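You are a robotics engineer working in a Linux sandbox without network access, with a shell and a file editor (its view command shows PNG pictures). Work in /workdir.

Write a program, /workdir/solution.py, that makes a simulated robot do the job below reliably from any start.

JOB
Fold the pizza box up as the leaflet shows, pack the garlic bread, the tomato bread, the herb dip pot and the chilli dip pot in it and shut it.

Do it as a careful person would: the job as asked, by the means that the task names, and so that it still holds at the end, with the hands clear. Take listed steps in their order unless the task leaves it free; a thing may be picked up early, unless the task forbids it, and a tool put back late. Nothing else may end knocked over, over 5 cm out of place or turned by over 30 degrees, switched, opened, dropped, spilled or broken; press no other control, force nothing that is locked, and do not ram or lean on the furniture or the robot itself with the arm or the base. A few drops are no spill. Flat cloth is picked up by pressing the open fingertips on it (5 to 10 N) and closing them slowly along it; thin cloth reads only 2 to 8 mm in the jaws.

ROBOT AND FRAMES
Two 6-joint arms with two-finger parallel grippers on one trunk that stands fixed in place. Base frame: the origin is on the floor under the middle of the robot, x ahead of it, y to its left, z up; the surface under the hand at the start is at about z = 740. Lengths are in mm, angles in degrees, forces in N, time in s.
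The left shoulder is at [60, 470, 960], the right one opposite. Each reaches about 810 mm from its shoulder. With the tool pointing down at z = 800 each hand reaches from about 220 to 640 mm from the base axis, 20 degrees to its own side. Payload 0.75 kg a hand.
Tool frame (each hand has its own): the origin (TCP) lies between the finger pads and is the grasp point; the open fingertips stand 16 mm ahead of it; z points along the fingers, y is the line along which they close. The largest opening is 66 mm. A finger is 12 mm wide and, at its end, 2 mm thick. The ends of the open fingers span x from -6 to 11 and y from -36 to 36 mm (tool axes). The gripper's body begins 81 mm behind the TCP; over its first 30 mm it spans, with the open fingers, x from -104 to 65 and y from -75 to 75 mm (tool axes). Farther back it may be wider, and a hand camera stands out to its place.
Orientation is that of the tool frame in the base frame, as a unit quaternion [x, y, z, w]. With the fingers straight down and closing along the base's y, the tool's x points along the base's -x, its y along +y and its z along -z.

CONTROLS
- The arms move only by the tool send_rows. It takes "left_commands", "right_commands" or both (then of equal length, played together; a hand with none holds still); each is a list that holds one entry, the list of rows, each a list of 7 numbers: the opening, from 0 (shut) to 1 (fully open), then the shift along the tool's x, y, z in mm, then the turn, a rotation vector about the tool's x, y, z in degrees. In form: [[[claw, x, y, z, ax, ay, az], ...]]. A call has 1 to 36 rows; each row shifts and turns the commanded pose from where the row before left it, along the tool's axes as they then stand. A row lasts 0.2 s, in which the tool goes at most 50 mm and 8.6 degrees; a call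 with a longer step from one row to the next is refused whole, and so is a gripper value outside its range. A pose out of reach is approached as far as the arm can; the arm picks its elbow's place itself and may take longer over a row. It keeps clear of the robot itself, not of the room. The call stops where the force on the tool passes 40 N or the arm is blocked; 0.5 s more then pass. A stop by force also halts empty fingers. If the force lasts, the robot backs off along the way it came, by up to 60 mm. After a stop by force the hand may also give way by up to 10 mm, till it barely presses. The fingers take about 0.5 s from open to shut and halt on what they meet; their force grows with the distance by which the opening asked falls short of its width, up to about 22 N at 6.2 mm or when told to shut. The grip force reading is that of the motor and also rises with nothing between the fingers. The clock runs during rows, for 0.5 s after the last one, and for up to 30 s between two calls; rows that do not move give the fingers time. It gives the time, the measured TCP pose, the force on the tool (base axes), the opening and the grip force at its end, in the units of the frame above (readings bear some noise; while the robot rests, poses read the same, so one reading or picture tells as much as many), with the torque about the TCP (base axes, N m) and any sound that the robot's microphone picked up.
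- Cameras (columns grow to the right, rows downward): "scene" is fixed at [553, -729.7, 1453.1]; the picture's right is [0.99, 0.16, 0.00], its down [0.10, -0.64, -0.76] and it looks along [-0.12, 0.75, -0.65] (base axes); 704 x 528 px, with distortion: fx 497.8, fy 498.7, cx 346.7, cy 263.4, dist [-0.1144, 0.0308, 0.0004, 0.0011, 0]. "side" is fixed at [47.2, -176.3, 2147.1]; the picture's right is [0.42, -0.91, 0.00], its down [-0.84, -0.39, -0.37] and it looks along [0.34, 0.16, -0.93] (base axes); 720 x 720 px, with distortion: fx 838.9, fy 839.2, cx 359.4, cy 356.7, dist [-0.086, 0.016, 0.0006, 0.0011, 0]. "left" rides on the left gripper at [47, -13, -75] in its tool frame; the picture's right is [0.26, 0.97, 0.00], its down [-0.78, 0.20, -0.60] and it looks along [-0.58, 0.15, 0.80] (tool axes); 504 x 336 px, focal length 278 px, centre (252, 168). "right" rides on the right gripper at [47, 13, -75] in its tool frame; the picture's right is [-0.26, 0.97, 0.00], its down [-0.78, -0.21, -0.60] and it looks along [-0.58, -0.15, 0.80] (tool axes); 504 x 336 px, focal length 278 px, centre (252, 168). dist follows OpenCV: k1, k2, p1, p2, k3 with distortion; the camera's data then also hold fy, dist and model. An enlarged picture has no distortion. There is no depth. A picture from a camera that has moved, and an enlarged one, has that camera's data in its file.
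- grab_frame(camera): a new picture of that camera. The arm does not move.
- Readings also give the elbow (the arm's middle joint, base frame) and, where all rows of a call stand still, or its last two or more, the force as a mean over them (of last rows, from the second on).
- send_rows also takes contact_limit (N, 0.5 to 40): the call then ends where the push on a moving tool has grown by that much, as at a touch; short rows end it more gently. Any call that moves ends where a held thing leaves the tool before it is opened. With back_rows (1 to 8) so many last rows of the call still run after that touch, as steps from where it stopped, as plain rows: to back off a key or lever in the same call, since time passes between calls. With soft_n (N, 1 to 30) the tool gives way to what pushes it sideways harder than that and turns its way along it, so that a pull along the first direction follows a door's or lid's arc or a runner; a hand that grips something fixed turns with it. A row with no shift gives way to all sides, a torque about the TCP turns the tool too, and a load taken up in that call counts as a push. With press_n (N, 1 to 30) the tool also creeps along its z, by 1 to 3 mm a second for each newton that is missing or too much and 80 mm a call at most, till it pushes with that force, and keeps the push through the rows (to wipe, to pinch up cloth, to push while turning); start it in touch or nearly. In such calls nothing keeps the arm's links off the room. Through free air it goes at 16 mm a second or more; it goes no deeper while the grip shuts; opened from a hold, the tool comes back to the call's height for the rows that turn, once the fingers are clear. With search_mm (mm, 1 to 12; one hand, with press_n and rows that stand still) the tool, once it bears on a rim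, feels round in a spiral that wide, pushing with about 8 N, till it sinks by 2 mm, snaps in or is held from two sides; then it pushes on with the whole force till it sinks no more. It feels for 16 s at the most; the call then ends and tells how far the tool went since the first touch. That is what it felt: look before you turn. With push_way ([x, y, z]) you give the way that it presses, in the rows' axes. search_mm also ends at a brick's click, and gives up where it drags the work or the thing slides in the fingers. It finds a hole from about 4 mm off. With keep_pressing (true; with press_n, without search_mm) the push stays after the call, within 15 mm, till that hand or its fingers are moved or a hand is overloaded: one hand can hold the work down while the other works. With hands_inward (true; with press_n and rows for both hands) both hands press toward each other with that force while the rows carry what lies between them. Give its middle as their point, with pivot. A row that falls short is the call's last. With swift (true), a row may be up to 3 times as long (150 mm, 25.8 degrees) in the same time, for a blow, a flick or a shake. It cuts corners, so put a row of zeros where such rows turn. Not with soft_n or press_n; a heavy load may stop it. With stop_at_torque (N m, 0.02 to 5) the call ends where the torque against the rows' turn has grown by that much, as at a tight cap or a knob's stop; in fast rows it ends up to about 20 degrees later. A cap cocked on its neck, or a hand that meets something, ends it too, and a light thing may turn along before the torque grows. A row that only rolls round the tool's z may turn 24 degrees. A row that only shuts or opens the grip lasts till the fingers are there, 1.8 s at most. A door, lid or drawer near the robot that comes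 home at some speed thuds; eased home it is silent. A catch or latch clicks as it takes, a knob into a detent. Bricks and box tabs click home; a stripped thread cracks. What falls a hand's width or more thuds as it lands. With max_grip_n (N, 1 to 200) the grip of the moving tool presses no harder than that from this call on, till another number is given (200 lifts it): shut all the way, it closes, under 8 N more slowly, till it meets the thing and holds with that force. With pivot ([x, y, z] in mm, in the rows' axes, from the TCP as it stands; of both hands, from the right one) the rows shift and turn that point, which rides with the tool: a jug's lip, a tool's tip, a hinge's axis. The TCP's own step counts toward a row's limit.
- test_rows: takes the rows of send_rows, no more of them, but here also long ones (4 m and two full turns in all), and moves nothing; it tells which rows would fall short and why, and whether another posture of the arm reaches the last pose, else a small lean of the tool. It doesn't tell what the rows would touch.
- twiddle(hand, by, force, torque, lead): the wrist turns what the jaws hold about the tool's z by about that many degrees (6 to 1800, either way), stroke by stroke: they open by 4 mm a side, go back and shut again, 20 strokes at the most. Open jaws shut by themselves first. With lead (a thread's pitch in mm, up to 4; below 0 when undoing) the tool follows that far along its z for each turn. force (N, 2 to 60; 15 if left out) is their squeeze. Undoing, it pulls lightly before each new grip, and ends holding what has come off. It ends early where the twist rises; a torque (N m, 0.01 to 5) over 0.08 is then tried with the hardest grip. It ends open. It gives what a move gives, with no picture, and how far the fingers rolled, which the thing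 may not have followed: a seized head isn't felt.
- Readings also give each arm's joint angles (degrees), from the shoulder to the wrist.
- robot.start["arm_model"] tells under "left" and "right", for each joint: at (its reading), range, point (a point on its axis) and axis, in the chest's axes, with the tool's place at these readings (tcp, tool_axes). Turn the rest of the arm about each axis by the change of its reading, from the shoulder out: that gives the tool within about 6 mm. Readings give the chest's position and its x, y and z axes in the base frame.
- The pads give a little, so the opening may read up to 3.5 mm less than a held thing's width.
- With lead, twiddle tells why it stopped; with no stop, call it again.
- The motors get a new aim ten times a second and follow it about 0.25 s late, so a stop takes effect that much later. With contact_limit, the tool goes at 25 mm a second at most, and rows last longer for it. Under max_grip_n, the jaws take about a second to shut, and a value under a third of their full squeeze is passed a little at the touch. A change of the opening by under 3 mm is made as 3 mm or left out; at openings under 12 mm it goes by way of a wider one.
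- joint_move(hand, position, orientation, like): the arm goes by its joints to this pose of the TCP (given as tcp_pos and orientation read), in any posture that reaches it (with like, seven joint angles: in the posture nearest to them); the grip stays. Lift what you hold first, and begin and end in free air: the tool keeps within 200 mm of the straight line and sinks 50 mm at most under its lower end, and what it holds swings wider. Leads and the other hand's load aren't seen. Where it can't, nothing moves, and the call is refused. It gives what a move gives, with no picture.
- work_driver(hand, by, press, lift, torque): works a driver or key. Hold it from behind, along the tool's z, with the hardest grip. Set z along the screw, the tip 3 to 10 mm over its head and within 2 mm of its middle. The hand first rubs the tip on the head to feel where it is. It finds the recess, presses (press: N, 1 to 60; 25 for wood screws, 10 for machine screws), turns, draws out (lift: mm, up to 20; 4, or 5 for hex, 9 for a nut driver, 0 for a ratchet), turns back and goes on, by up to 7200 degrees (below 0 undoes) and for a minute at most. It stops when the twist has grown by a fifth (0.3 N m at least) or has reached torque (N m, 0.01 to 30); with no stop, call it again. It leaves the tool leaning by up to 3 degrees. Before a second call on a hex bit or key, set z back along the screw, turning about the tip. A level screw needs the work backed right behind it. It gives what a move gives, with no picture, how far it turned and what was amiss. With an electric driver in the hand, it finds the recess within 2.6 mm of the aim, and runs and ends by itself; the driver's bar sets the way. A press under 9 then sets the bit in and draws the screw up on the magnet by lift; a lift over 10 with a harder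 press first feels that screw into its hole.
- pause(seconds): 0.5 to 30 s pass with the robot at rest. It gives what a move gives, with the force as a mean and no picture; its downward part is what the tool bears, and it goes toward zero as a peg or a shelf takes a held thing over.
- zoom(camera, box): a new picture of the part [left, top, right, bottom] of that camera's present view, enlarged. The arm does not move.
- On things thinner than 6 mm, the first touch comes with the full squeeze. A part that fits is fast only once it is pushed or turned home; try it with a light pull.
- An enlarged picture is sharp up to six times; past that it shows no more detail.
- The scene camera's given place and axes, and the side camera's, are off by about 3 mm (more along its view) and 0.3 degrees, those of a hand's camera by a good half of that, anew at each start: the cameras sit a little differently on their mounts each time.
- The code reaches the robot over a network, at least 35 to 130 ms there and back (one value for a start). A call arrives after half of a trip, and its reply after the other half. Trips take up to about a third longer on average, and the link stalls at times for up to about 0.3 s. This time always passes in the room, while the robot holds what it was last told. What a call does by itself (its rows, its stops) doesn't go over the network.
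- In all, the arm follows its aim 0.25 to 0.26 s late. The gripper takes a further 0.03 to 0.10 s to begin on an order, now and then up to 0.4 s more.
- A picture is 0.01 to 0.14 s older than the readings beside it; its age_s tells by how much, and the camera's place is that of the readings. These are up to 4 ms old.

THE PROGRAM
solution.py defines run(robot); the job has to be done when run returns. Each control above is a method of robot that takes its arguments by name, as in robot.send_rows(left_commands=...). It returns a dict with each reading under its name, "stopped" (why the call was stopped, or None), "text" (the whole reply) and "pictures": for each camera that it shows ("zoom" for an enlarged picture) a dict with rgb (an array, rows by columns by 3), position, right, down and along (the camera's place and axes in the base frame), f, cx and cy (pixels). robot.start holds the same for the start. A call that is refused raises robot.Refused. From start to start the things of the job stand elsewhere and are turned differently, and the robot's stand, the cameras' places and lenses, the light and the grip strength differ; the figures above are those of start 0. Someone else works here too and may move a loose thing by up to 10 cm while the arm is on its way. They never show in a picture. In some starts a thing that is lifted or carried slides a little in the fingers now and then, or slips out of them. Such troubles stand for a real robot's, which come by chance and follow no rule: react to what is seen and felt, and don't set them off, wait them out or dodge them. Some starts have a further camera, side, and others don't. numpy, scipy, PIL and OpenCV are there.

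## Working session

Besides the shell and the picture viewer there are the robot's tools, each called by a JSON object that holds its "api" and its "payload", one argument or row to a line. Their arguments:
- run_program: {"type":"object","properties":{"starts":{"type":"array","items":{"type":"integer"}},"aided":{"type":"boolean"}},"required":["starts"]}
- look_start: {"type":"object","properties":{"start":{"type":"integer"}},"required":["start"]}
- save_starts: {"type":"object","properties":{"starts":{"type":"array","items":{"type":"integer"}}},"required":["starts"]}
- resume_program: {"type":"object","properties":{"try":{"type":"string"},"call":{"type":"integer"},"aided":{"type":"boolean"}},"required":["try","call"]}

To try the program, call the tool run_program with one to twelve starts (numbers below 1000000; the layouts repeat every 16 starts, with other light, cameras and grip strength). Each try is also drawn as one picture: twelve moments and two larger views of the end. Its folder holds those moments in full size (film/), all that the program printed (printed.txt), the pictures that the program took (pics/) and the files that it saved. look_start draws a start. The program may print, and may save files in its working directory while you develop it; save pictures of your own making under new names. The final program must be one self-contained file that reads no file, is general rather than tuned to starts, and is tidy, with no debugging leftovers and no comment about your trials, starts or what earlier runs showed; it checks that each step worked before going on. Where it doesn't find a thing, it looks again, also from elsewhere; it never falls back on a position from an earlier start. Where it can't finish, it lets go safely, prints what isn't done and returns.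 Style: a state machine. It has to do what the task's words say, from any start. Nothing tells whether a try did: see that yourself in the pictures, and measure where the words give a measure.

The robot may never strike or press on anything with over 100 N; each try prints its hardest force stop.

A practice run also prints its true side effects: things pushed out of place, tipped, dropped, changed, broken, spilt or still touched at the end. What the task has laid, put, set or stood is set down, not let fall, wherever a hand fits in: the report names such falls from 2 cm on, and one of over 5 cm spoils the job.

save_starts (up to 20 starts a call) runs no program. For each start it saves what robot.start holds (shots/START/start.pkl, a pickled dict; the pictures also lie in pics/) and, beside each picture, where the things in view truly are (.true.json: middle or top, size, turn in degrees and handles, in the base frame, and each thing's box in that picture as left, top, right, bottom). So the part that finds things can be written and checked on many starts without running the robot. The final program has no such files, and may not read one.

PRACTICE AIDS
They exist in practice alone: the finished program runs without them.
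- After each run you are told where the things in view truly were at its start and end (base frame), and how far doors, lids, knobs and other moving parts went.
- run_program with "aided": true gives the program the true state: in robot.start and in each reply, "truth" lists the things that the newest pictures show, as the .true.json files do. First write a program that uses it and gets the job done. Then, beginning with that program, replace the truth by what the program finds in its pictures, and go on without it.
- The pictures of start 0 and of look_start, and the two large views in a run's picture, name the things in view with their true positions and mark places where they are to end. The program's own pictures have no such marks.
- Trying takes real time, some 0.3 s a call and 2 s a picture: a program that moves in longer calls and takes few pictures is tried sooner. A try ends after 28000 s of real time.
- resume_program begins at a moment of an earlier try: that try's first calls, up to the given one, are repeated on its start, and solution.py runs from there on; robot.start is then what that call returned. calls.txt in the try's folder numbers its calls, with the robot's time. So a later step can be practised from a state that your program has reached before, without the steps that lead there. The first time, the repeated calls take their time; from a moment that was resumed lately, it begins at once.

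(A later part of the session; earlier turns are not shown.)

```bash
cd /workdir; cat src/g_fold.py
```

```text
# ------------------------------------------------------------------- folding

# Where on its crease each panel is worked, and how far it reaches from there.
CREASES = {"near wall": (vec(-91.5, 40, 1.5), 48), "far wall": (vec(91.5, 40, 1.5), 48),
           "near wing": (vec(-87.2, -282, 1.5), 39.8), "far wing": (vec(87.2, -282, 1.5), 39.8),
           "inner wall": (vec(0, 151.3, 1.5), 47.4), "flap": (vec(0, -327.5, 1.5), 38.3)}
# The least angle for each. The wings have to clear the side walls, while the flap has to stay springy.
LID_EDGES = {"far wing": 89, "near wing": 89, "flap": 62}
# Only friction lifts a flat panel's edge. If it slips off, the outer finger dips lower, or the hand rolls more slowly.
BRISK, SLOW = np.linspace(3.5, 44.5, 8), np.r_[0:14:1.5, 16, 20:45:4.9]
PRYING_WAYS = ((0, BRISK), (0.7, BRISK), (0, SLOW), (0.7, SLOW))


def heading(angle, out=Y):
    """The way along a panel that has risen from `out` by an angle, and the way out of its outer face."""
    return out * cos(angle) + Z * sin(angle), out * sin(angle) - Z * cos(angle)


def on_inner_wall(wall, slope, r, off):
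    """A point r along the inner wall and `off` outside it, given the slopes of front wall and inner wall."""
    along, outside = heading(slope)
    return vec(0, 96.3, 1.5) + 47.7 * heading(wall)[0] + 7 * heading((wall + slope) / 2)[0] + r * along + off * outside


def on_lid(wall, lid, s, off=0):
    """A point s along the lid and `off` outside it, given the angles of back wall and lid."""
    along, outside = heading(wall + lid, -Y)
    return vec(0, -96.5, 1.5) + 48 * heading(wall, -Y)[0] + s * along + off * outside


class Folder(Worker):
    """The ways of folding card."""

    def pry(self, arm, name, hold=None):
        """Lifts a flat panel a little: one finger presses behind its crease, the other levers its edge up."""
        (crease, length), out = CREASES[name], PANELS[name][1]

        def lever(R, roll, width):
            T = turn(cross(out, Z), roll)
            return At(crease + (length - 61.5) * out + 1.5 * Z + corner_lift(R) + T @ out * width / 2, T @ R)

        def way(R):
            last = lever(R, 12, OPEN)
            pressing = [lever(R, *stage)._replace(push=-21 * Z) for stage in ((-2.6, OPEN), (22, 58), (44, 40))]
            return pressing + [last._replace(p=last.p + 60 * Z)]

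        R = self.prepare(on_box(arm, across(out), way), hold)
        dip, rolls = PRYING_WAYS[self.tries[name] % len(PRYING_WAYS) if self.box[name] < 4 else 0]
        self.tries[name] += 1
        start, level = lever(R, -4, OPEN), -4
        self.go(arm, At(start.p + 7 * Z, start.R))
        arm.settle()
        self.unsure[name] = (20, 10)
        with suppress(Stopped):
            self.go(arm, At(start.p + 1.5 * Z, step=4), At(push=-21 * Z))
            while level < 0 and arm.read("wrist_torque") @ self.box.B @ cross(out, Z) > -0.3:
                level += 0.6
                self.go(arm, lever(R, level, OPEN))
            self.go(arm, lever(R, level - dip, OPEN)._replace(push=-21 * Z - 4.5 * out))
            arm.grip(0, max_grip_n=17)
            DEBUG_W(arm)
            behind = np.clip(arm.width() - length, 0, 26)
            widths = [behind * cos(roll) + math.sqrt(length**2 - (behind * sin(roll))**2) for roll in rolls]
            arm.gap = min(widths[-1] - 3, widths[0] - 8)
            self.go(arm, *(lever(R, roll, width)._replace(push=-21 * Z - 4.5 * out * (roll < 20))
                           for roll, width in zip(rolls, widths)), At(push=-14 * Z, rows=5))
            DEBUG_W(arm)
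        DEBUG_W(arm, True)
        # The pressing fingertip digs into the card, and comes out of it as the hand rolls back.
        rolled = np.linalg.norm(rotvec(arm.aimed()[1] @ (self.box.B @ R).T))
        self.go(arm, At(gap=min(arm.width() + 8, OPEN), push=-4 * Z, rows=4),
                *(lever(R, roll, OPEN)._replace(gap=OPEN, push=NO_PUSH, rows=3) for roll in (30, 12) if roll < rolled), max_grip_n=200)
        arm.leave(OPEN)

    def bend(self, arm, name, past, seconds, rest, hold=None, deepest=26):
        """Pinches a raised panel, stands it up and rolls it `past` the upright for some seconds."""
        (crease, length), out = CREASES[name], PANELS[name][1]

        def pinched(R, angle, roll=0):
            along, outside = heading(angle, out)
            depth = min(deepest, length * sin(max(self.box[name], 14)) - 4.5)
            width = (depth * cos(angle) + CARD) / sin(angle)
            T = turn(cross(out, Z), roll)
            p = length * along + 1.5 * outside - out * width / 2 - depth * Z
            return At(crease + T @ p, T @ R, min(width + 22, OPEN))

        def way(R):
            return [pinched(R, max(self.box[name], 14))] + [pinched(R, 90, roll) for roll in (0, past / 2, past)]

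        R = self.prepare(on_box(arm, across(out), way), hold)
        self.go(arm, way(R)[0])
        arm.settle(1.5)
        self.unsure[name] = (rest, 14)
        arm.grip(0, max_grip_n=200)
        rising = [pinched(R, angle) for angle in np.linspace(max(self.box[name], 14), 90, 8)[1:]]
        rolling = [pinched(R, 90, roll) for roll in np.linspace(0, past, 2 + past // 7)]
        self.go(arm, *(s._replace(gap=0, push=-3 * Z) for s in rising + rolling))
        DEBUG_W(arm, True)
        if seconds:
            self.rig.wait(seconds)
        self.go(arm, *(s._replace(gap=0) for s in rolling[-2::-1]))
        arm.leave(40)

    def press_over(self, arm, name, end, hold):
        """Presses a panel that stands about half way over on to its parent, so that it rests a little past upright."""
        (crease, length), out = CREASES[name], PANELS[name][1]

        def pressing(R, angle, share=1.0):
            along, outside = heading(angle, out)
            return At(crease + (length - 9) * along + 2.5 * outside - 25.5 * out, R, 50, -share * max(angle - 80, 0) * 0.16 * outside)

        def behind(R):
            edge = length * cos(min(self.box[name], 80)) + 8
            return At(crease + (edge - 25.5) * out + max((length - 7) * sin(self.box[name]) - 7, 8) * Z, R, 50)

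        R = self.prepare(on_box(arm, across(out), lambda R: [behind(R), pressing(R, 90), pressing(R, end)]), hold)
        self.unsure[name] = (0.66 * end - 10, 12)
        self.go(arm, behind(R))
        self.go(arm, *(pressing(R, angle) for angle in np.linspace(80, end, 10)), step=6)
        DEBUG_MISS(self, arm)
        self.rig.wait(8)
        self.go(arm, *(pressing(R, angle, 0.5) for angle in np.linspace(end, 70, 8)[1:]))
        arm.leave()

    def ear_move(self, arm, name):
        """Pinching an ear from above and turning the hand about its crease."""
        out, ahead = SIDES[name.split()[0]] * X, PANELS[name][1]

        def turned(posture, angle, gap=None):
            flip, lean, tilt = posture
            T = turn(cross(out, ahead), angle)
            R = turn(Y, -tilt) @ turn(X, lean) @ T @ axes(flip * ahead)
            slack, inward = 6 + 30 * abs(R[2, 1]), T @ -out
            p = (91.5 + 28.5 * cos(self.box[PANELS[name][0]])) * out + 93.2 * ahead + 30 * Z + 44 * T @ ahead + inward * (slack - 3) / 4 + 16 * R[:, 2]
            return At(p, R, gap or slack, inward * angle / 100)

        options = [(0.6 * abs(lean) + tilt, (flip, lean * -arm.side, tilt))
                   for flip in (1, -1) for lean in (0, 8, 16, 24, 30, -10) for tilt in (0, 8)]
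        return on_box(arm, options, lambda posture: [turned(posture, min(self.box[name], 0), 30)] + [
            turned(posture, angle) for angle in (30, 60, 90, 120, 152)]), turned

    def turn_ear(self, arm, name, hold):
        move, turned = self.ear_move(arm, name)
        posture = self.prepare(move, hold, inset=72)
        start, wall = min(self.box[name], 90), PANELS[name][0]
        self.go(arm, turned(posture, start, 30)._replace(push=NO_PUSH))
        arm.settle(1.5)
        self.unsure.update({name: (start, 25), wall: (self.box[wall] - 3, 6)})
        self.pinch(arm, f"the {name}")
        self.unsure[name] = (88, 20)
        arm.grip(turned(posture, start).gap, 4)
        self.go(arm, *(turned(posture, angle) for angle in np.linspace(start, 152, 16)[1:]))
        self.rig.wait(7)
        with suppress(Stopped):
            self.go(arm, *(turned(posture, angle) for angle in np.linspace(152, 90, 5)[1:]))
        arm.leave(24)

    def lift_front(self):
        """Gets a finger under the inner wall's edge, pinches it and draws the front wall up by it."""
        arm = self.left

        def scooping(R, wall, slope, beyond, tilt=25, gap=OPEN):
            edge = on_inner_wall(wall, slope, 47.7, 1.5)
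            tip = vec(0, edge[1] + beyond, max(edge[2] - 15, 1)) + corner_lift(R)
            return At(tip - heading(-tilt)[0] * gap / 2, turn(X, -tilt) @ R, gap)

        def pinched(R, wall, slope, width):
            return At(on_inner_wall(wall, slope, 47.7, 1.5) - Y * width / 2 - 14 * Z, R, 0)

        def way(R):
            wall, slope = self.box["front wall"], min(self.box.slope("inner wall"), 90)
            return [scooping(R, wall, slope, 8), scooping(R, wall, slope, -9),
                    scooping(R, max(wall + 4, 12), max(slope + 4, 32), -7, 15, 50)] + [
                pinched(R, *stage) for stage in ((20, 45, 14), (45, 70, 6), (70, 90, 3), (88, 105, 3)) if stage[0] > wall + 4]

        R = self.prepare(on_box(arm, across(Y), way), "floor from behind", 90, self.locking_moves())
        first, *rest = way(R)
        self.go(arm, At(first.p + 5 * Z))
        arm.settle(1.5)
        self.unsure.update({"front wall": (10, 15), "wall top": (13, 6), "inner wall": (7, 7)})
        self.go(arm, first._replace(push=-3 * Z, rows=3), rest[0], rest[1]._replace(push=NO_PUSH), *rest[2:], step=5, max_grip_n=200)
        self.pinch(arm, "the inner wall")
        self.unsure["front wall"] = (50, 15)
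        self.rig.wait(5)
        self.go(arm, pinched(R, 65, 80, 3), step=8)
        arm.leave(OPEN, 40)

    def locking_moves(self):
        """The left hand squeezing the double wall, and the right one lying across its top,
        with its camera on one side of the near wall or the other."""
        def lying(posture):
            u, spin, lean = posture
            R, top = turn(Z, spin) @ axes(Y, -lean * Y), vec(u, 102, 58)
            return [At(top + vec(0, -100, 62), R, 0), At(top + 14 * Z, R, 0), At(top, R, 0, -28 * Z)]

        return [on_box(self.left, [(0, axes(X)), (5, axes(-X))], lambda R: [At(vec(0, 150, 90), R), At(vec(0, 90, 16), R)]),
                on_box(self.right, [(abs(lean - 72) / 2, (u, spin, lean)) for lean in (72, 67, 76)
                                    for u, spin in ((-50, 0), (-80, -13))], lying, TOUCHING)]

    def roll_front(self):
        """Rolls the inner wall over the ears into the box and leaves the double wall squeezed."""
        arm, (squeezing, lying) = self.left, self.locking_moves()

        def pushing(R, wall, slope, gap=None, force=0, tilt=15, clear=0):
            if slope <= 105:
                tip = on_inner_wall(wall, slope, 47.7, 1.5) + vec(0, 9 + clear, -12)
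            else:
                slack = 4 * max(sin(slope), 0) + 3 * np.clip((230 - slope) / 40, 0, 1)
                tip = on_inner_wall(wall, slope, 38, 2.5) + (slack + clear) * Y
            gap = gap or min(OPEN, (101 - tip[1]) / cos(tilt))
            return At(tip + heading(-tilt)[0] * gap / 2, turn(X, -tilt) @ R, gap, -force * heading(slope)[1])

        def righting(R, wall, clear=0):
            tip = vec(0, 99 + 47.7 * cos(wall) + clear, np.clip(47.7 * sin(wall) - 14, 2, 28))
            return At(tip - heading(-35)[0] * OPEN / 2, turn(X, -35) @ R, OPEN, -4 * Y * (wall > 80))

        def way(R):
            wall, slope = self.box["front wall"], self.box.slope("inner wall")
            stages = [(65, 85, 50, 1), (75, 105, 50, 1), (84, 120, 60, 2), (87, 135, 66, 2), (88, 150, 66, 2),
                      (88, 165, 66, 3), (88, 180, 66, 4), (88, 195, 56, 4), (88, 210, None, 5), (88, 225, None, 5, 8),
                      (89, 240, None, 5, 0)]
            if slope - wall > 55:
                # An inner wall that has been rolled before is too limp to draw the front wall up.
                return [righting(R, min(wall, 80), 10), righting(R, (wall + 88) / 2), righting(R, 88)] + [
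                    pushing(R, *stage) for stage in stages[-3:]]
            return [pushing(R, wall, slope, 50 if slope < 105 else OPEN, clear=clear) for clear in (10, 0)] + [
                pushing(R, *stage) for stage in stages if stage[1] > slope + 3]

        R = self.prepare(on_box(arm, squeezing.options, way, TOUCHING), "floor from behind", 90, [lying], 50)
        self.unsure.update({"front wall": (65, 25), "wall top": (55, 20), "inner wall": (65, 30)})
        self.go(arm, way(R)[0])
        self.go(arm, *way(R)[1:], step=6)
        DEBUG_TELL(self, "rolled", arm)
        self.squeeze_front(R)

    def squeeze_front(self, R):
        """Squeezes the double wall. The hand rolls meanwhile, which lifts the tabs over the floor to their slots."""
        arm = self.left

        def squeezing(tilt, width, rows=4):
            return At(vec(0, 98, 49) + turn(X, tilt) @ vec(0, -width / 2, -30), turn(X, tilt) @ R, 0, 3 * Y, rows=rows)

        for _ in range(3):
            gap = arm.width() + 12
            tip = vec(0, ((arm.pose()[0] - self.box.origin) @ self.box.V) - arm.width() / 2 + 2, 16)
            self.go(arm, At(tip + heading(14)[0] * gap / 2, turn(X, 14) @ R, gap, 4 * Y, rows=4))
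            self.go(arm, squeezing(14, 26, 5), At(rows=2), squeezing(9, 19), squeezing(4, 14), squeezing(0, 11),
                    squeezing(-5, 9), At(rows=2), squeezing(0, 9)._replace(push=NO_PUSH), At(rows=2))
            DEBUG_TELL(self, "squeezed", arm)
            if 4 < arm.width() < 11:
                return
        raise Trouble("the inner wall has not gone in")

    def press_tabs_home(self):
        """The right hand presses on the double wall's top while the left one drags the inner wall down."""
        left, right, lying = self.left, self.right, self.locking_moves()[1]
        clicks, gripped = self.rig.clicks, left.aimed()[0]
        self.release()
        far, near, down = lying.way(self.posture_for(lying), self.box)
        right.move(At(right.aimed()[0] - 80 * self.box.V + 30 * Z))
        self.swing(right, far)
        for ahead in (0, 5, -3):
            right.move(At(near.p + ahead * self.box.V))
            right.settle()
            right.move(At(down.p + ahead * self.box.V, step=3), At(push=-16 * Z, rows=4))
            for force in (24, 29):
                if right.read("contact_force")[2] < 28:
                    right.move(At(push=-force * Z, rows=3), At(rows=2))
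            DEBUG_TELL(self, 'pressed', right)
            left.move(At(gripped - 7 * Z, push=-23 * Z, rows=5), At(rows=2))
            DEBUG_TELL(self, 'dragged', left)
            left.move(At(push=NO_PUSH), At(gripped, gap=14, rows=3), At(rows=2))
            DEBUG_TELL(self, 'opened', right)
            if self.rig.clicks == clicks:
                left.grip(0, 3)
            right.move(At(push=NO_PUSH), At(near.p))
            if self.rig.clicks > clicks:
                break
        right.move(far)
        left.leave(50)
        if self.rig.clicks > clicks:
            self.box = self.box.folded({"wall top": 86, "inner wall": 94})
            self.unsure = {"front wall": (88, 6)}

    def press_down(self, spot, out, gap, force, seconds, inset=80):
        """Presses on a place of the box with the tips of the left hand."""
        arm = self.left
        R = self.prepare(on_box(arm, across(out, (0, 8, 16)), lambda R: [At(spot + corner_lift(R), R, gap)]), inset=inset)
        self.go(arm, At(spot + corner_lift(R) + 12 * Z), At(spot + corner_lift(R), step=4), At(push=-force * Z, rows=3))
        DEBUG_MISS(self, arm)
        self.rig.wait(seconds)
        arm.leave()

    def lift_lid(self):
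        """Takes the flap, draws back wall and lid upright, and lays them back for the work on wings and flap."""
        arm = self.right

        def holding(R, wall, lid, pull=0, r=19):
            return At(on_lid(wall, lid, 183) + r * heading(60, -Y)[0], turn(X, 30) @ R, 0, pull * heading(wall + lid, -Y)[0])

        def way(R):
            wall, lid = self.box["back wall"], self.box["lid"]
            edge = on_lid(wall, lid, 183) + 38.3 * heading(wall + lid + max(self.box["flap"], 16), -Y)[0]
            return [At(edge + vec(0, 7, -8), turn(X, 20) @ R, 28), holding(R, wall, lid, r=28), holding(R, wall, lid)] + [
                holding(R, *stage) for stage in ((20, 3, 2), (40, 5, 4), (62, 8, 7), (82, 10, 10)) if stage[0] > wall + 5]

        R = self.prepare(on_box(arm, across(Y, (0, 8, 16)), way, TOUCHING), "floor from the front")
        around, standing, deeper, *rising = way(R)
        self.go(arm, around)
        arm.settle(1.5)
        self.unsure.update({"flap": (20, 15)})
        arm.grip(0, max_grip_n=200)
        self.go(arm, standing, step=6)
        self.go(arm, At(gap=13, rows=3), deeper._replace(gap=13, rows=3))
        self.pinch(arm, "the flap")
        self.unsure.update({"back wall": (20, 20), "lid": (0, 10), "flap": (5, 15)})
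        self.go(arm, *rising, step=12)
        DEBUG_SNAP(self, "lid up")
        self.pinch(arm, "the flap")
        self.go(arm, *(holding(R, *stage) for stage in ((62, 8, 4), (40, 5, 3), (20, 3, 3), (0, 0, 3))), step=12)
        arm.move(At(push=-5 * Z))
        self.box, self.unsure = as_held(self.box, "lid"), {"flap": (25, 15)}
        self.hold("lid")
        arm.leave(30)

    def prop_lid(self, hold):
        """Lifts the lid by its near wing, so that it stays far enough off the table for a hand to get under it."""
        arm = self.right

        def holding(posture, wall, lid, pull=0):
            roll, follow = posture
            return At(on_lid(wall, lid, 60, -20) - 83 * X, turn(X, 18 - follow * (wall + lid)) @ turn(Y, roll) @ axes(Y), 0,
                      pull * heading(wall + lid, -Y)[0])

        def way(posture):
            wall = self.box["back wall"]
            return [holding(posture, wall, self.box["lid"])._replace(gap=30)] + [
                holding(posture, *stage) for stage in ((22, 3, 3), (42, 5, 6), (66, 6, 8)) if stage[0] > wall]

        options = [(20 * (0.7 - follow) + abs(roll - 6) / 4, (roll, follow)) for roll in (6, -3, -10) for follow in (0.7, 0.55, 0.4)]
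        posture = self.prepare(on_box(arm, options, way, TOUCHING), hold)
        DEBUG("   prop", posture)
        self.go(arm, way(posture)[0])
        self.pinch(arm, "the wing")
        self.unsure.update({"back wall": (20, 12), "lid": (0, 6), "near wing": (92, 8)})
        self.go(arm, *way(posture)[1:], step=10)
        DEBUG_SNAP(self, "propping")
        self.rig.wait(8)
        self.go(arm, holding(posture, 48, 4, 3), holding(posture, 32, 1), step=10)
        DEBUG_SNAP(self, "lowered")
        arm.leave(30)

    def closing_moves(self):
        """The right hand pushing the lid up and over from below, and the left one keeping the box in place."""
        def pushing(wall, lid, s, lean, gap, force=0):
            return At(on_lid(wall, lid, s, 2.5) - heading(lean)[0] * gap / 2, turn(X, lean) @ axes(X), gap, force * Y)

        def under(_):
            wall = min(self.box.slope("lid"), 40)
            stages = [(18, 1, 165, 64, 0), (28, 4, 165, 68, 0), (45, 10, 150, 70, 0), (58, 15, 115, 72, 20),
                      (68, 17, 80, 72, 50, 1), (78, 18, 60, 72, 66, 3), (90, 18, 57, 72, 66, 5)]
            first = pushing(max(wall - 5, 4), 0, 168, np.interp(wall, [9, 18], [50, 66]), 0)
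            return [At(first.p + vec(0, -50, 60), turn(X, 50) @ axes(X), 0), At(first.p + vec(0, -38, 3), first.R, 0),
                    first] + [pushing(*stage) for stage in stages if stage[0] > wall]

        def over(_):
            return [pushing(*stage) for stage in ((90, 38, 54, 62, 66, 6), (90, 55, 52, 50, 66, 6), (90, 66, 54, 42, 66, 3))]

        def stopping(R):
            return [At(vec(0, 93, 27), R, 28)] + [
                At(vec(0, 98.5, z) + heading(180 - lean)[0] * gap / 2, turn(X, -lean) @ R, gap, -force * Y)
                for lean, gap, z, force in ((0, 26, 32, 3), (20, 40, 34, 5), (40, 50, 36, 5), (60, 40, 36, 5), (60, 28, 36, 5))]

        return (on_box(self.left, across(Y, (0,)), stopping, TOUCHING),
                on_box(self.right, [(0, None)], under, TOUCHING), on_box(self.right, [(0, None)], over, TOUCHING))

    def bring_lid_over(self):
        """Pushes the back wall up and the lid over till its wings have entered the box."""
        left, right, (stopping, under, over) = self.left, self.right, self.closing_moves()
        R = self.prepare(stopping, inset=100, also=(under, over))
        pinching, *stop = stopping.way(R, self.box)
        left.move(pinching)
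        self.pinch(left, "the front wall", 5)
        left.move(At(push=-6 * Z))
        high, low, *rising = under.way(None, self.box)
        self.swing(right, high, 130)
        right.move(low)
        self.unsure.update({"back wall": (50, 25), "lid": (20, 20)})
        right.move(*rising, step=8)
        DEBUG_SNAP(self, "wall up")
        left.move(stop[0]._replace(rows=4), *stop[1:])
        for station in over.way(None, self.box):
            self.rig.play({right: right.line([station], 8), left: left.line([At(push=-station.push)])})
        away = At(stop[-1].p + 36 * self.box.V + 10 * Z, push=NO_PUSH)
        self.rig.play({right: right.line([At(push=NO_PUSH)]), left: left.line([away])})
        DEBUG_SNAP(self, "ajar")
        self.box = self.box.folded({"back wall": 89, "lid": 62})
        self.unsure.update({"back wall": (89, 3), "lid": (62, 10)})

    def tucking_move(self):
        """One finger on the lid takes it down while the other tucks the flap in behind the front wall."""
        def forked(R, slope, s, lean, gap, back=0, down=0):
            tip = on_lid(89, 91 - slope, s, 2)
            return At(tip + heading(-lean)[0] * gap / 2, turn(X, -lean) @ R, gap, -back * Y - down * Z)

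        def way(R):
            slope = max(180 - self.box.slope("lid"), 15)
            s = np.interp(self.box["flap"], [35, 70], [174, 159])
            return [forked(R, *stage) for stage in (
                (slope + 4, s, 20, 60), ((slope + 15) / 2, s, 20, 58), (15, s, 20, 56), (15, 153, 27, 46, 1),
                (14, 147, 34, 36, 2), (8, 146, 38, 34, 2, 1), (7, 149, 12, 44, 0, 1), (6, 149, 8, OPEN, 0, 2),
                (0, 149, 8, OPEN, 0, 5))]

        return on_box(self.left, across(Y, (0, 8)), way, TOUCHING)

    def back_up_lid(self):
        """Puts the right hand behind a lid that stands ajar, so that the box cannot slide away."""
        behind = self.closing_moves()[2].way(None, self.box)[-1]._replace(push=NO_PUSH)
        self.swing(self.right, behind._replace(p=behind.p + self.box.B @ vec(0, -50, 40)))
        self.unsure.update({"back wall": (88, 4), "lid": (max(self.box["lid"], 60), 10)})
        self.right.move(behind, step=8)

    def press_lid_shut(self):
        """Shuts the lid. The flap springs against the inner wall and holds it down."""
        arm, move = self.left, self.tucking_move()
        posture = self.hover(move, 40)
        if self.box.slope("lid") < 138:
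            self.unsure.update({"back wall": (60, 25), "lid": (35, 20), "near wing": (90, 12), "far wing": (90, 12)})
            raise Trouble("the wings have not entered the box")
        stations = move.way(posture, self.box)
        self.unsure.update({"back wall": (87, 4), "lid": (90, 15), "flap": (85, 15)})
        arm.move(*(station._replace(rows=5) for station in stations[:6]), step=5)
        DEBUG_TELL(self, "tuck", arm, (0, 60, 60), 110)
        arm.move(*(station._replace(rows=4) for station in stations[6:]), At(push=-7 * Z, rows=3), step=5)
        self.rig.wait(8)
        self.right.move(At(self.right.aimed()[0] + self.box.B @ vec(0, -40, 40), push=NO_PUSH))
        arm.move(At(push=NO_PUSH, rows=3), At(arm.aimed()[0] + 120 * Z), step=8)
        DEBUG_SNAP(self, "let go")
```

```bash
cd /workdir; cat src/a_geom.py src/b_cam.py src/c_box.py
```

```text
"""Folds a pizza box from its blank, packs two breads and two dip pots in it and shuts it."""
import math
from collections import Counter, namedtuple
from contextlib import suppress
from itertools import product

import cv2
import numpy as np
from scipy.ndimage import distance_transform_edt, map_coordinates
from scipy.optimize import least_squares
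from scipy.spatial.distance import cdist
from scipy.spatial.transform import Rotation

TABLE = 740.0
X, Y, Z = np.eye(3)
HANDS = ("left", "right")


class Trouble(Exception):
    """A move has not gone as planned."""


class Stopped(Trouble):
    """The robot has cut a move short."""


class NoRoom(Trouble):
    """A move cannot be made wherever the box is put."""


# ------------------------------------------------------------------ geometry

def vec(*a):
    return np.array(a, float)


def unit(v):
    v = np.asarray(v, float)
    return v / np.linalg.norm(v)


def sin(deg):
    return math.sin(math.radians(deg))


def cos(deg):
    return math.cos(math.radians(deg))


def cross(a, b):
    return vec(a[1] * b[2] - a[2] * b[1], a[2] * b[0] - a[0] * b[2], a[0] * b[1] - a[1] * b[0])


def turn(axis, deg):
    return cv2.Rodrigues(unit(axis) * math.radians(deg))[0]


def rotvec(R):
    return np.degrees(Rotation.from_matrix(R).as_rotvec())


def from_rotvec(w):
    return cv2.Rodrigues(np.radians(w))[0]


def rx(a):
    c, s = math.cos(a), math.sin(a)
    return np.array([[1, 0, 0], [0, c, -s], [0, s, c]])


def ry(a):
    c, s = math.cos(a), math.sin(a)
    return np.array([[c, 0, s], [0, 1, 0], [-s, 0, c]])


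def rz(a):
    c, s = math.cos(a), math.sin(a)
    return np.array([[c, -s, 0], [s, c, 0], [0, 0, 1]])


def axes(housing, lean=None):
    """The tool's axes with the fingers down and its motor housing toward a level direction.

    With `lean`, the wrist leans toward that vector by as many degrees as it is long."""
    R = np.column_stack([-housing, cross(Z, housing), -Z])
    if lean is not None and np.any(lean):
        R = turn(cross(Z, lean), np.linalg.norm(lean)) @ R
    return R


def jacobian(f, x, step=0.01):
    r = f(x)
    return r, np.column_stack([(f(x + step * e) - r) / step for e in np.eye(len(x))])


# ---------------------------------------------------------------- kinematics

MIRROR = {"left": vec(-1, 1, 1, -1, 1, -1), "right": np.ones(6)}
LOW = np.radians([-175, -104, 2, -175, -105, -175])
HIGH = np.radians([175, 70, 178, 175, 126, 175])
UPPER, FORE, HAND = vec(60, 0, 300), 300.0, 199.8
FLANGE = np.array([[0, 0, 1], [0, 1, 0], [-1, 0, 0.0]])
ERROR_SPREAD = np.r_[1.5, 0.7, 0.7, 4, 2, 4, 5, 5, 3, 4, 2, 2, 1, 1, 1, 2, 2, 2, 0.2, 0.2, 0.2]
STIFFNESS = vec(2.0, 4.6, 4.0, 1.65, 2.2, 0.5)
NO_ERROR = np.zeros(len(ERROR_SPREAD))


def links(shoulder, q, e=NO_ERROR):
    """Elbow, wrist, TCP, tool axes and joint axes of an arm whose build is off by e."""
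    q = q + np.radians(e[:6])
    r1 = rz(q[0])
    r2 = r1 @ ry(q[1])
    r3 = r2 @ ry(q[2] - math.pi / 2)
    r4 = r3 @ rx(q[3])
    r5 = r4 @ ry(q[4])
    r6 = r5 @ rx(q[5])
    elbow = shoulder + e[6:9] + r1[:, 0] * e[9] + r2 @ UPPER + r2[:, 2] * e[10]
    wrist = elbow + r3[:, 0] * (FORE + e[11]) + r4 @ e[12:15]
    R = r6 @ FLANGE
    tcp = wrist + R[:, 2] * HAND + R @ e[15:18]
    if e is not NO_ERROR:
        R = R @ from_rotvec(e[18:])
    return elbow, wrist, tcp, R, np.array([Z, r2[:, 1], r3[:, 1], r4[:, 0], r5[:, 1], r6[:, 0]])


def forward(shoulder, q, e=NO_ERROR):
    return links(shoulder, q, e)[2:4]


def inverse(shoulder, p, R, like):
    """The joint angles of a pose with the wrist set as in `like`, or None if it is out of reach."""
    w = p - HAND * R[:, 2] - shoulder
    out = math.hypot(w[0], w[1])
    d, upper, bend = math.hypot(out, w[2]), np.linalg.norm(UPPER), math.atan2(UPPER[0], UPPER[2])
    if not 100 < d < upper + FORE - 0.1:
        return None
    q1 = math.atan2(w[1], w[0])
    q2 = math.atan2(out, w[2]) - math.acos((upper**2 + d * d - FORE**2) / (2 * upper * d)) - bend
    q3 = math.pi - math.acos((upper**2 + FORE**2 - d * d) / (2 * upper * FORE)) + bend
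    M = (rz(q1) @ ry(q2 + q3 - math.pi / 2)).T @ R @ FLANGE.T
    q = vec(q1, q2, q3, math.atan2(M[1, 0], -M[2, 0]), math.acos(max(-1, min(1, M[0, 0]))),
            math.atan2(M[0, 1], M[0, 2]))
    if like[4] < 0:
        q[3:] = q[3] - math.copysign(math.pi, q[3]), -q[4], q[5] + math.pi
    q[5] += 2 * math.pi * round((like[5] - q[5]) / (2 * math.pi))
    return q


def give_way(shoulder, q, force):
    """How far each joint's aim has to lie beyond it for the fingertips to push with a force."""
    elbow, wrist, tcp, R, axes = links(shoulder, q)
    levers = (tcp + 16 * R[:, 2] - np.array([shoulder, shoulder, elbow, wrist, wrist, wrist])) / 1000
    return np.radians((np.cross(levers, force) * axes).sum(1) / STIFFNESS)


def sag_and_friction(shoulder, q):
    """How far each joint gives way to the arm's weight, and half of its dead band."""
    elbow, wrist, tcp, R, axes = links(shoulder, q)
    arms = np.array([elbow - shoulder, wrist - elbow, tcp - wrist, 100 * R[:, 0]]) / 1000
    give = np.array([[0, 0, 0, 0], [3.35, 2.05, 0.88, 0], [0, 1.58, 0.65, 0],
                     [0, 0, 2.47, -0.91], [0, 0, 1.85, -1.07], [0, 0, 0, 0]])
    sag = (np.cross(give @ arms, -Z) * axes).sum(1)
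    return np.radians(sag), np.radians([0.26, 0.13 + 0.51 * abs(sag[1]), 0.45, 0.17, 0.15, 0.3])

# ------------------------------------------------------------------- cameras

# The logarithms of the blue table's red and blue over its green.
TABLE_CHROMA = vec(-0.235, 0.215)


def colour_gain(rgb):
    """What undoes a camera's colour cast, from a picture that shows much of the table."""
    some = cv2.blur(np.asarray(rgb, np.float32), (3, 3)).reshape(-1, 3) + 1
    chroma = np.log(some[:, ::2] / some[:, 1:2])
    blue = (chroma[:, 1] > np.maximum(chroma[:, 0] + 0.18, 0)) & (some[:, 2] > 80) & (some[:, 2] < 250)
    if blue.mean() < 0.02:
        return 1
    return np.exp(np.insert(TABLE_CHROMA - np.median(chroma[blue], 0), 1, 0)).astype(np.float32)


class View:
    """A picture, what its colours tell, and the camera that took it."""

    def __init__(self, picture, gain=1):
        self.rgb = np.asarray(picture["rgb"])
        self.p = np.array(picture["position"], float)
        self.R = np.column_stack([picture["right"], picture["down"], picture["along"]])
        self.f = vec(picture["f"], picture.get("fy", picture["f"]))
        self.c = vec(picture["cx"], picture["cy"])
        self.dist = np.array(picture["dist"], float) if "dist" in picture else None
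        self.size = vec(*self.rgb.shape[1::-1])
        self.doubt = vec(1.5, 1.5, 1.5)
        self.smooth = gain * cv2.GaussianBlur(self.rgb.astype(np.float32), (0, 0), 0.7)
        bright = self.smooth.sum(-1)
        self.light = np.log(bright + 40)
        self.warm = self.smooth[..., 0] - self.smooth[..., 2]
        tint = self.warm / (bright + 60)
        robot = ((self.smooth.max(-1) < 75) & (np.abs(self.warm) < 16)).astype(np.uint8)
        self.hidden = cv2.dilate(cv2.erode(robot, np.ones((5, 5))), np.ones((11, 11)))
        self.card = np.clip((tint - 0.06) / 0.04, 0, 1)
        self.table = np.clip((-tint - 0.05) / 0.04, 0, 1) * (self.smooth[..., 2] > self.smooth[..., 1])
        evidence = (1.25 * self.card - 0.75 * self.table - 0.25) * (1 - self.hidden)
        self.evidence = cv2.resize(evidence.astype(np.float32), None, fx=0.5, fy=0.5, interpolation=cv2.INTER_AREA)

    def placed(self, p, R):
        other = object.__new__(View)
        other.__dict__.update(self.__dict__, p=p, R=R)
        return other

    def moved(self, x, about):
        """The view from a camera that is shifted by x[:3] and turned by x[3:] about a point."""
        R = from_rotvec(x[3:])
        return self.placed(about + R @ (self.p - about) + x[:3], R @ self.R)

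    def depth(self, P):
        return (P - self.p) @ self.R[:, 2]

    def project(self, P):
        d = (P - self.p) @ self.R
        a = d[..., :2] / np.maximum(d[..., 2:], 1e-3)
        if self.dist is not None:
            k1, k2, p1, p2, k3 = self.dist
            x, y = np.clip(a[..., 0], -1.5, 1.5), np.clip(a[..., 1], -1.5, 1.5)
            r = x * x + y * y
            s = 1 + k1 * r + k2 * r * r + k3 * r**3
            a = np.stack([x * s + 2 * p1 * x * y + p2 * (r + 2 * x * x),
                          y * s + p1 * (r + 2 * y * y) + 2 * p2 * x * y], -1)
        return self.c + self.f * a

    def normals(self, P, along, out):
        """Pixels of edge points, and the picture's unit vectors across the edge, to the side `out`."""
        q = self.project(P)
        n = (self.project(P + along) - q)[:, ::-1] * [1, -1]
        n /= np.maximum(np.linalg.norm(n, axis=1), 1e-9)[:, None]
        return q, n * np.where(((self.project(P + out) - q) * n).sum(1) < 0, -1, 1)[:, None]

    def mask(self, polygons, scale=1.0):
        """The pixels that some flat polygons cover."""
        mask = np.zeros((self.size[::-1] * scale).round().astype(int), np.uint8)
        for P in polygons:
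            d = self.depth(P) - 20
            if d.min() < 0:
                ahead = []
                for a, b, da, db in zip(P, np.roll(P, -1, 0), d, np.roll(d, -1)):
                    ahead += [a] * int(da > 0) + [a + (b - a) * da / (da - db + 1e-9)] * int(da * db < 0)
                P = np.array(ahead)
            if len(P):
                cv2.fillPoly(mask, [((self.project(P) * scale - 0.5) * 16).astype(np.int32)], 1, shift=4)
        return mask

    def from_above(self, image, corner, shape, mm, z):
        """An image as it lies on a level plane, zero where unseen. Index i runs along x, j along y."""
        i, j = np.indices(shape)
        q = self.project(np.stack([corner[0] + mm * i, corner[1] + mm * j, np.full(shape, z)], -1)) - 0.5
        return cv2.remap(image.astype(np.float32), np.clip(q, -9, 9999).astype(np.float32), None, cv2.INTER_LINEAR)


def sample(image, pixels, order=1, outside=np.nan):
    return map_coordinates(image, [pixels[..., 1] - 0.5, pixels[..., 0] - 0.5], order=order, cval=outside)


def falls(image, hidden, q, n, reach):
    """Offsets along the normals, and how steeply the image falls at each."""
    s = np.arange(-reach - 1.5, reach + 1.6, 0.5)
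    line = q[:, None] + s[None, :, None] * n[:, None]
    profile = sample(image, line)
    return s[2:-2], np.nan_to_num(profile[:, :-4] - profile[:, 4:]) * (sample(hidden, line[:, 2:-2], 0, 1) == 0)


def steepest(s, fall, least):
    """The offset of the steepest near fall along each normal, and which of them are clear edges."""
    k = np.clip(np.argmax(fall * np.exp(-(s / s[-1])**2 / 2), 1), 1, len(s) - 2)
    a, b, c = (fall[np.arange(len(k)), k + i] for i in (-1, 0, 1))
    offset = s[k] + 0.25 * np.clip((a - c) / np.minimum(a - 2 * b + c, -1e-6), -2, 2)
    return offset, (b > least) & (a > 0) & (c > 0)


# ------------------------------------------------------------------- the box

def both_halves(half):
    return half + [(-u, v) for u, v in reversed(half)]


def pair(name, parent, out, outline):
    """A panel on the far side of the box and its twin on the near side."""
    return {f"{side} {name}": (parent.format(side), vec(s * out[0], out[1], 0), [(s * u, v) for u, v in outline])
            for side, s in SIDES.items()}


SIDES = {"near": -1, "far": 1}
CARD = 3.0
# Each panel's parent, its way out from the crease, and its outline, which begins on that crease.
# Base and back wall both have their angle taken from the table, as the base can tip about their crease.
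# In the flat blank, u runs across it to the far side and v along it from the lid to the front wall.
PANELS = {
    "base": ("", Y, both_halves([(91.5, -96.5), (91.5, 96.6)])),
    **pair("wall", "base", X, [(91.5, -92.9), (139.5, -92.9), (139.5, 93.4), (91.5, 93.4)]),
    **pair("front ear", "{} wall", Y, [(95, 93.4), (95, 154.5), (127.5, 154.5), (137.5, 134), (137.5, 93.4)]),
    **pair("back ear", "{} wall", -Y, [(95, -92.9), (95, -147), (127, -147), (137.3, -128), (137.5, -92.9)]),
    "front wall": ("base", Y, both_halves([(92.7, 96.6), (92.7, 144.6)])),
    "wall top": ("front wall", Y, both_halves([(88.5, 144.6), (88.5, 151.5)])),
    "inner wall": ("wall top", Y, both_halves([(88.3, 151.5), (85.3, 198.7), (69, 198.7), (65, 201.7),
                                               (35.5, 201.7), (32, 198.7)])),
    "back wall": ("", -Y, both_halves([(91.4, -96.5), (91.4, -144.5)])),
    "lid": ("back wall", -Y, both_halves([(87.2, -144.5), (87.2, -327.5)])),
    **pair("wing", "lid", X, [(87.2, -150), (94, -151), (100, -154.5), (110, -164.5), (118.7, -177),
                              (127, -193.5), (127, -303.5), (87.2, -320)]),
    "flap": ("lid", -Y, both_halves([(82, -327.5), (70, -365.8)])),
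}
NAMES = list(PANELS)
OUTLINES = [np.array([(u, v, CARD / 2) for u, v in outline]) for _, _, outline in PANELS.values()]
LEAST_ANGLE = vec(*(-48 if name.endswith(" ear") else -20 if name in ("lid", "flap") else 0 for name in NAMES))
MAP_CORNER = vec(-150, -380)


def study_panels():
    """Points along all outlines (panel, place, way along, way out), a map of the flat blank,
    and for each panel the creases that move it."""
    edges, flat = [], np.full((1200, 600), 255, np.uint8)
    moved_by = np.zeros((len(NAMES), len(NAMES)))
    for k, (outline, (parent, _, _)) in enumerate(zip(OUTLINES, PANELS.values())):
        cv2.fillPoly(flat, [np.round((outline[:, :2] - MAP_CORNER) * 2).astype(np.int32)], k)
        sense = np.sign(np.cross(outline, np.roll(outline, -1, 0))[:, 2].sum())
        for a, b in zip(outline, np.roll(outline, -1, 0)):
            length = np.linalg.norm(b - a)
            for t in (np.arange(length // 6) + 0.5) / max(length // 6, 1):
                edges.append((k, a + t * (b - a), unit(b - a), sense * cross(unit(b - a), Z)))
        if parent:
            moved_by[k] = moved_by[NAMES.index(parent)]
        moved_by[k, k] = 1
    return (*map(np.array, zip(*edges)), flat, moved_by)


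EDGE_PANEL, EDGE_PLACE, EDGE_ALONG, EDGE_OUT, FLAT_MAP, MOVED_BY = study_panels()
Edges = namedtuple("Edges", "index P q n outer")


class Box:
    """The box on the table: x and y of its base, its turn, and the angle of each crease."""

    def __init__(self, state):
        self.state = np.array(state, float)
        self.origin, self.yaw = vec(*self.state[:2], TABLE), self.state[2]
        self.B = rz(math.radians(self.yaw))
        self.U, self.V = self.B[:, 0], self.B[:, 1]
        self._frames = None

    @staticmethod
    def flat(x, y, yaw):
        return Box(np.r_[x, y, yaw, np.zeros(len(NAMES))])

    def __getitem__(self, name):
        return self.state[3 + NAMES.index(name)]

    def slope(self, name):
        """The sum of the creases' angles from the table to a panel."""
        return MOVED_BY[NAMES.index(name)] @ self.state[3:]

    def folded(self, angles):
        state = self.state.copy()
        for name, angle in angles.items():
            state[3 + NAMES.index(name)] = angle
        return Box(state)

    def at(self, x, y, yaw):
        return Box(np.r_[x, y, yaw, self.state[3:]])

    def place(self, stations):
        """Takes stations from the box's frame (u, v, height) into the room."""
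        return [s._replace(p=None if s.p is None else self.origin + self.B @ s.p,
                           R=None if s.R is None else self.B @ s.R,
                           push=None if s.push is None else self.B @ s.push) for s in stations]

    def P(self, u, v, z):
        return self.origin + self.B @ vec(u, v, z)

    def frames(self):
        """Each panel's turn and shift from the flat blank into the room."""
        if self._frames is None:
            frames = {"": (self.B, self.origin)}
            for (name, (parent, out, _)), outline, angle in zip(PANELS.items(), OUTLINES, self.state[3:]):
                R, t = frames[parent]
                folded = R @ turn(cross(out, Z), angle)
                frames[name] = folded, t + (R - folded) @ outline[0]
            self._frames = [np.array([frames[name][i] for name in NAMES]) for i in (0, 1)]
        return self._frames

    def polygons(self):
        return [outline @ R.T + t for outline, R, t in zip(OUTLINES, *self.frames())]

    def points(self):
        Rs, ts = self.frames()
        return np.einsum("nij,nj->ni", Rs[EDGE_PANEL], EDGE_PLACE) + ts[EDGE_PANEL]

    def surface(self):
        """The points of the outlines, and some across the lid."""
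        P = self.points()
        lid = P[EDGE_PANEL == NAMES.index("lid")][::4]
        return np.concatenate([P[::2]] + [lid.mean(0) + k * (lid - lid.mean(0)) for k in (0.25, 0.62)])

    def first_hit(self, eye, P):
        """Which panel each ray from the eye through P meets first (-1: none), and how far beyond P."""
        Rs, ts = self.frames()
        start, way = np.einsum("kij,ki->kj", Rs, eye - ts), (P - eye) @ Rs
        t = (CARD / 2 - start[:, 2:]) / (way[..., 2] + 1e-9)
        cell = np.clip((start[:, None, :2] + t[..., None] * way[..., :2] - MAP_CORNER) * 2 + 0.5, 0, [599, 1199])
        cell = cell.astype(int)
        t[(FLAT_MAP[cell[..., 1], cell[..., 0]] != np.arange(len(NAMES))[:, None]) | (t <= 0)] = np.inf
        nearest = t.min(0)
        return np.where(nearest < np.inf, t.argmin(0), -1), (nearest - 1) * np.linalg.norm(P - eye, axis=1)

    def edges(self, view):
        """The edge points that a view should show: outer ones with no card behind them, and inner ones."""
        (Rs, ts), P = self.frames(), self.points()
        q = view.project(P)
        index = np.flatnonzero(np.all((q > 3) & (q < view.size - 3), 1) & (view.depth(P) > 30))
        P, R = P[index], Rs[EDGE_PANEL[index]]
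        along, out = (np.einsum("nij,nj->ni", R, way[index]) for way in (EDGE_ALONG, EDGE_OUT))
        across = np.cross(P - view.p, along)
        sideways = np.linalg.norm(across, axis=1)
        across *= (np.sign((across * out).sum(1)) / (sideways + 1e-9))[:, None]
        behind, beyond = self.first_hit(view.p, P + across * (2 + view.depth(P) / view.f[0] * 1.5)[:, None])
        normal = Rs[behind][:, :, 2]
        slanted = np.abs((normal * R[:, :, 2]).sum(1)) < 0.8
        apart = np.abs(((P - ts[behind]) * normal).sum(1) - CARD / 2) > 4
        seen = (self.first_hit(view.p, P + 0.5 * out)[1] > -4) & (sideways > 0.25 * view.depth(P))
        seen &= (behind < 0) | (apart & (beyond > 0)) | (slanted & (beyond > -6))
        outer = behind < 0
        P = P + across * (outer * CARD / 2 * np.abs((across * R[:, :, 2]).sum(1)))[:, None]
        return Edges(index[seen], P[seen], *view.normals(P[seen], along[seen], across[seen]), outer[seen])

    def gradients(self, index, P, g):
        """How g . P changes with each number of the state, for points of the outlines."""
        Rs, ts = self.frames()
        creases = np.array([R @ outline[0] + t for outline, R, t in zip(OUTLINES, Rs, ts)])
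        ways = np.array([R @ cross(PANELS[name][1], Z) for name, R in zip(NAMES, Rs)])
        swing = (np.cross(P, g) @ ways.T - g @ np.cross(ways, creases).T) * MOVED_BY[EDGE_PANEL[index]]
        return np.c_[g[:, :2], np.radians(np.cross(P - self.origin, g)[:, 2]), np.radians(swing)]


# ------------------------------------------------- finding the box in pictures

Sighting = namedtuple("Sighting", "box spread share count")


def find_edges(view, edges, reach):
    """How far from where it is expected each edge lies in the picture, and which are found."""
    offset, found = steepest(*falls(view.warm, view.hidden, edges.q, edges.n, reach), 22)
    found &= np.nan_to_num(sample(view.card, edges.q + (offset[:, None] + 2.5) * edges.n), nan=1) < 0.5
    s, fall = falls(view.light, view.hidden, edges.q, edges.n, min(reach, 4))
    inner_offset, inner_found = steepest(s, np.abs(fall), 0.08)
    return np.where(edges.outer, offset, inner_offset), np.where(edges.outer, found, inner_found & (reach < 7))


def cover_score(views, box):
    """How much card, and how little table, the box would cover."""
    polygons = box.polygons()
    return sum(4 * view.evidence[view.mask(polygons, 0.5) > 0].sum() for view in views)


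def edge_score(views, box, name):
    """How well the pictures show the edges that tell a panel's angle. The lid's print would pass for inner ones."""
    score, off_crease = 0, np.abs((EDGE_PLACE - OUTLINES[NAMES.index(name)][0]) @ PANELS[name][1]) > 1
    for view in views:
        edges = box.edges(view)
        counted = off_crease[edges.index] & (edges.outer | (name != "lid"))
        fall = np.abs(falls(view.light, view.hidden, edges.q, edges.n, 1.5)[1]).max(1)
        width = np.minimum(view.f[0] / view.depth(edges.P), 1.5) * (sample(view.hidden, edges.q, 0, 1) == 0)
        score += 25 * ((np.clip((fall - 0.04) / 0.1, 0, 1) - 0.4) * width)[counted].sum()
    return score


def climb(score, x, steps, first, last):
    """Pattern search for the highest score, with steps that shrink from `first` to `last` times."""
    best, size = score(x), first
    while size >= last:
        tried = [x + sign * size * step for step in steps for sign in (1, -1)]
        scores = [score(y) for y in tried]
        if max(scores) > best + 1e-6:
            best, x = max(scores), tried[np.argmax(scores)]
        else:
            size /= 2
    return x


def slide_to_fit(views, box, leeway):
    """Shifts and turns the box, by about `leeway` mm, to where it covers the most card."""
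    def score(x):
        away = (x - box.state[:3]) * [1, 1, 3] / leeway
        return cover_score(views, box.at(*x)) - 40 * away @ away

    turns = [np.r_[box.U[:2] * v * 0.006, 0.35] for v in (0, -120, -250)]
    return box.at(*climb(score, box.state[:3], [X, Y, *turns], max(leeway / 2, 3), 1.5))


def swing_to_fit(views, box, name, expected, spread):
    """Sets one crease to the angle that suits the pictures best."""
    tried = np.arange(LEAST_ANGLE[NAMES.index(name)], expected + 2.5 * spread + 1, 3.0)
    boxes = [box.folded({name: angle}) for angle in tried]
    scores = [cover_score(views, b) + edge_score(views, b, name) for b in boxes]
    return boxes[np.argmax(scores - 25 * np.minimum(((tried - expected) / spread)**2, 6))]


def fit_edges(views, box, prior, spread):
    """Fits the whole state, and a small shift of each camera, to the edges in the pictures."""
    size = len(prior)
    x = np.r_[box.state, np.zeros(3 * len(views))]
    mean = np.r_[prior, x[size:]]
    firmness = 1 / np.concatenate([spread] + [view.doubt for view in views])**2
    for reach in (7, 5, 4, 3, 2.5):
        box, rows, misses, trust, expected, good = Box(x[:size]), [], [], [], 0, 0
        for k, view in enumerate(views):
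            mine = slice(size + 3 * k, size + 3 * k + 3)
            view = view.placed(view.p + x[mine], view.R)
            edges = box.edges(view)
            offset, found = find_edges(view, edges, reach)
            g = np.column_stack([((view.project(edges.P + e) - edges.q) * edges.n).sum(1) for e in (X, Y, Z)])
            J = np.zeros((len(g), len(x)))
            J[:, :size], J[:, mine] = box.gradients(edges.index, edges.P, g), -g
            pixels = np.linalg.norm(g, axis=1)
            rows.append(J[found])
            misses.append(offset[found])
            trust.append(1 / (0.6 + (np.where(edges.outer, 1.0, 3.0) * pixels)**2)[found])
            clear = edges.outer & (sum(sample(view.hidden, edges.q + s * edges.n, 0, 1) for s in (-3, 3)) == 0)
            behind = edges.q + 4 * edges.n
            clear &= found | (sample(view.table, behind) > 0.5) | (sample(view.card, behind) > 0.9)
            expected += clear.sum()
            good += (clear & found & (np.abs(offset) < 1.5 + 0.5 * pixels)).sum()
        J, miss, trust, step = np.concatenate(rows), np.concatenate(misses), np.concatenate(trust), 0 * x
        for _ in range(5):
            w = trust / (1 + (2.5 * (miss - J @ step) / reach)**2)**2
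            information = J.T @ (J * w[:, None]) + np.diag(firmness)
            step = np.linalg.solve(information, J.T @ (w * miss) + firmness * (mean - x))
        x = x + step
    x[3:size] = np.maximum(x[3:size], LEAST_ANGLE)
    return Sighting(Box(x[:size]), np.sqrt(np.diag(np.linalg.inv(information)))[:size], good / max(expected, 1), good)


def track(views, box, leeway, changed):
    """Finds the box near where it was. `changed` gives creases with their likely angle and its spread."""
    spread = np.r_[leeway, leeway, leeway / 3, np.where(box.state[3:] == 0, 0.01, 3.0)]
    for name, (_, doubt) in changed.items():
        spread[3 + NAMES.index(name)] = doubt
    guess = box = box.folded({name: angle for name, (angle, _) in changed.items()})
    if leeway > 3:
        box = slide_to_fit(views, box, leeway)
    for _ in range(min(len(changed), 2)):
        box = box.at(*fit_edges(views, box, np.r_[guess.state[:3], box.state[3:]], spread).box.state[:3])
        for name, (angle, doubt) in changed.items():
            box = swing_to_fit(views, box, name, angle, doubt)
    if changed:
        box = slide_to_fit(views, box, 3)
    seen = fit_edges(views, box, np.r_[guess.state[:3], box.state[3:]], spread)
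    return seen._replace(box=Box(np.where(spread < 0.1, guess.state, seen.box.state)))


def search_near(views, box):
    """Tries the box as it is folded at all places and turns not too far from where it was."""
    tried = [box.state[:3] + (x, y, yaw) for x in range(-120, 121, 20) for y in range(-120, 121, 20)
             for yaw in range(-30, 31, 10)]
    return box.at(*max(tried, key=lambda x: cover_score(views, box.at(*x))))


def search_blank(views):
    """Tries the flat blank's shape all over the table."""
    corner, shape, mm = vec(-100, -750), (280, 400), 4.0
    evidence = sum(view.from_above(view.card - view.table, corner, shape, mm, TABLE) for view in views)
    best = (-np.inf, None)
    for yaw in range(-180, 180, 3):
        inner = np.zeros((201, 201), np.uint8)
        for polygon in Box.flat(0, 0, yaw).polygons():
            cv2.fillPoly(inner, [np.round(polygon[:, 1::-1] / mm + 100).astype(np.int32)], 1)
        rim = cv2.dilate(inner, np.ones((13, 13))) - inner
        border = inner - cv2.erode(inner, np.ones((13, 13)))
        kernel = inner / inner.sum() + border / border.sum() - 1.5 * rim / rim.sum()
        score = cv2.filter2D(evidence, -1, kernel.astype(np.float32), borderType=cv2.BORDER_CONSTANT)
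        at = np.unravel_index(np.argmax(score), shape)
        if score[at] > best[0]:
            best = (score[at], Box.flat(*(corner + mm * np.array(at)), yaw))
    return best[1]
```

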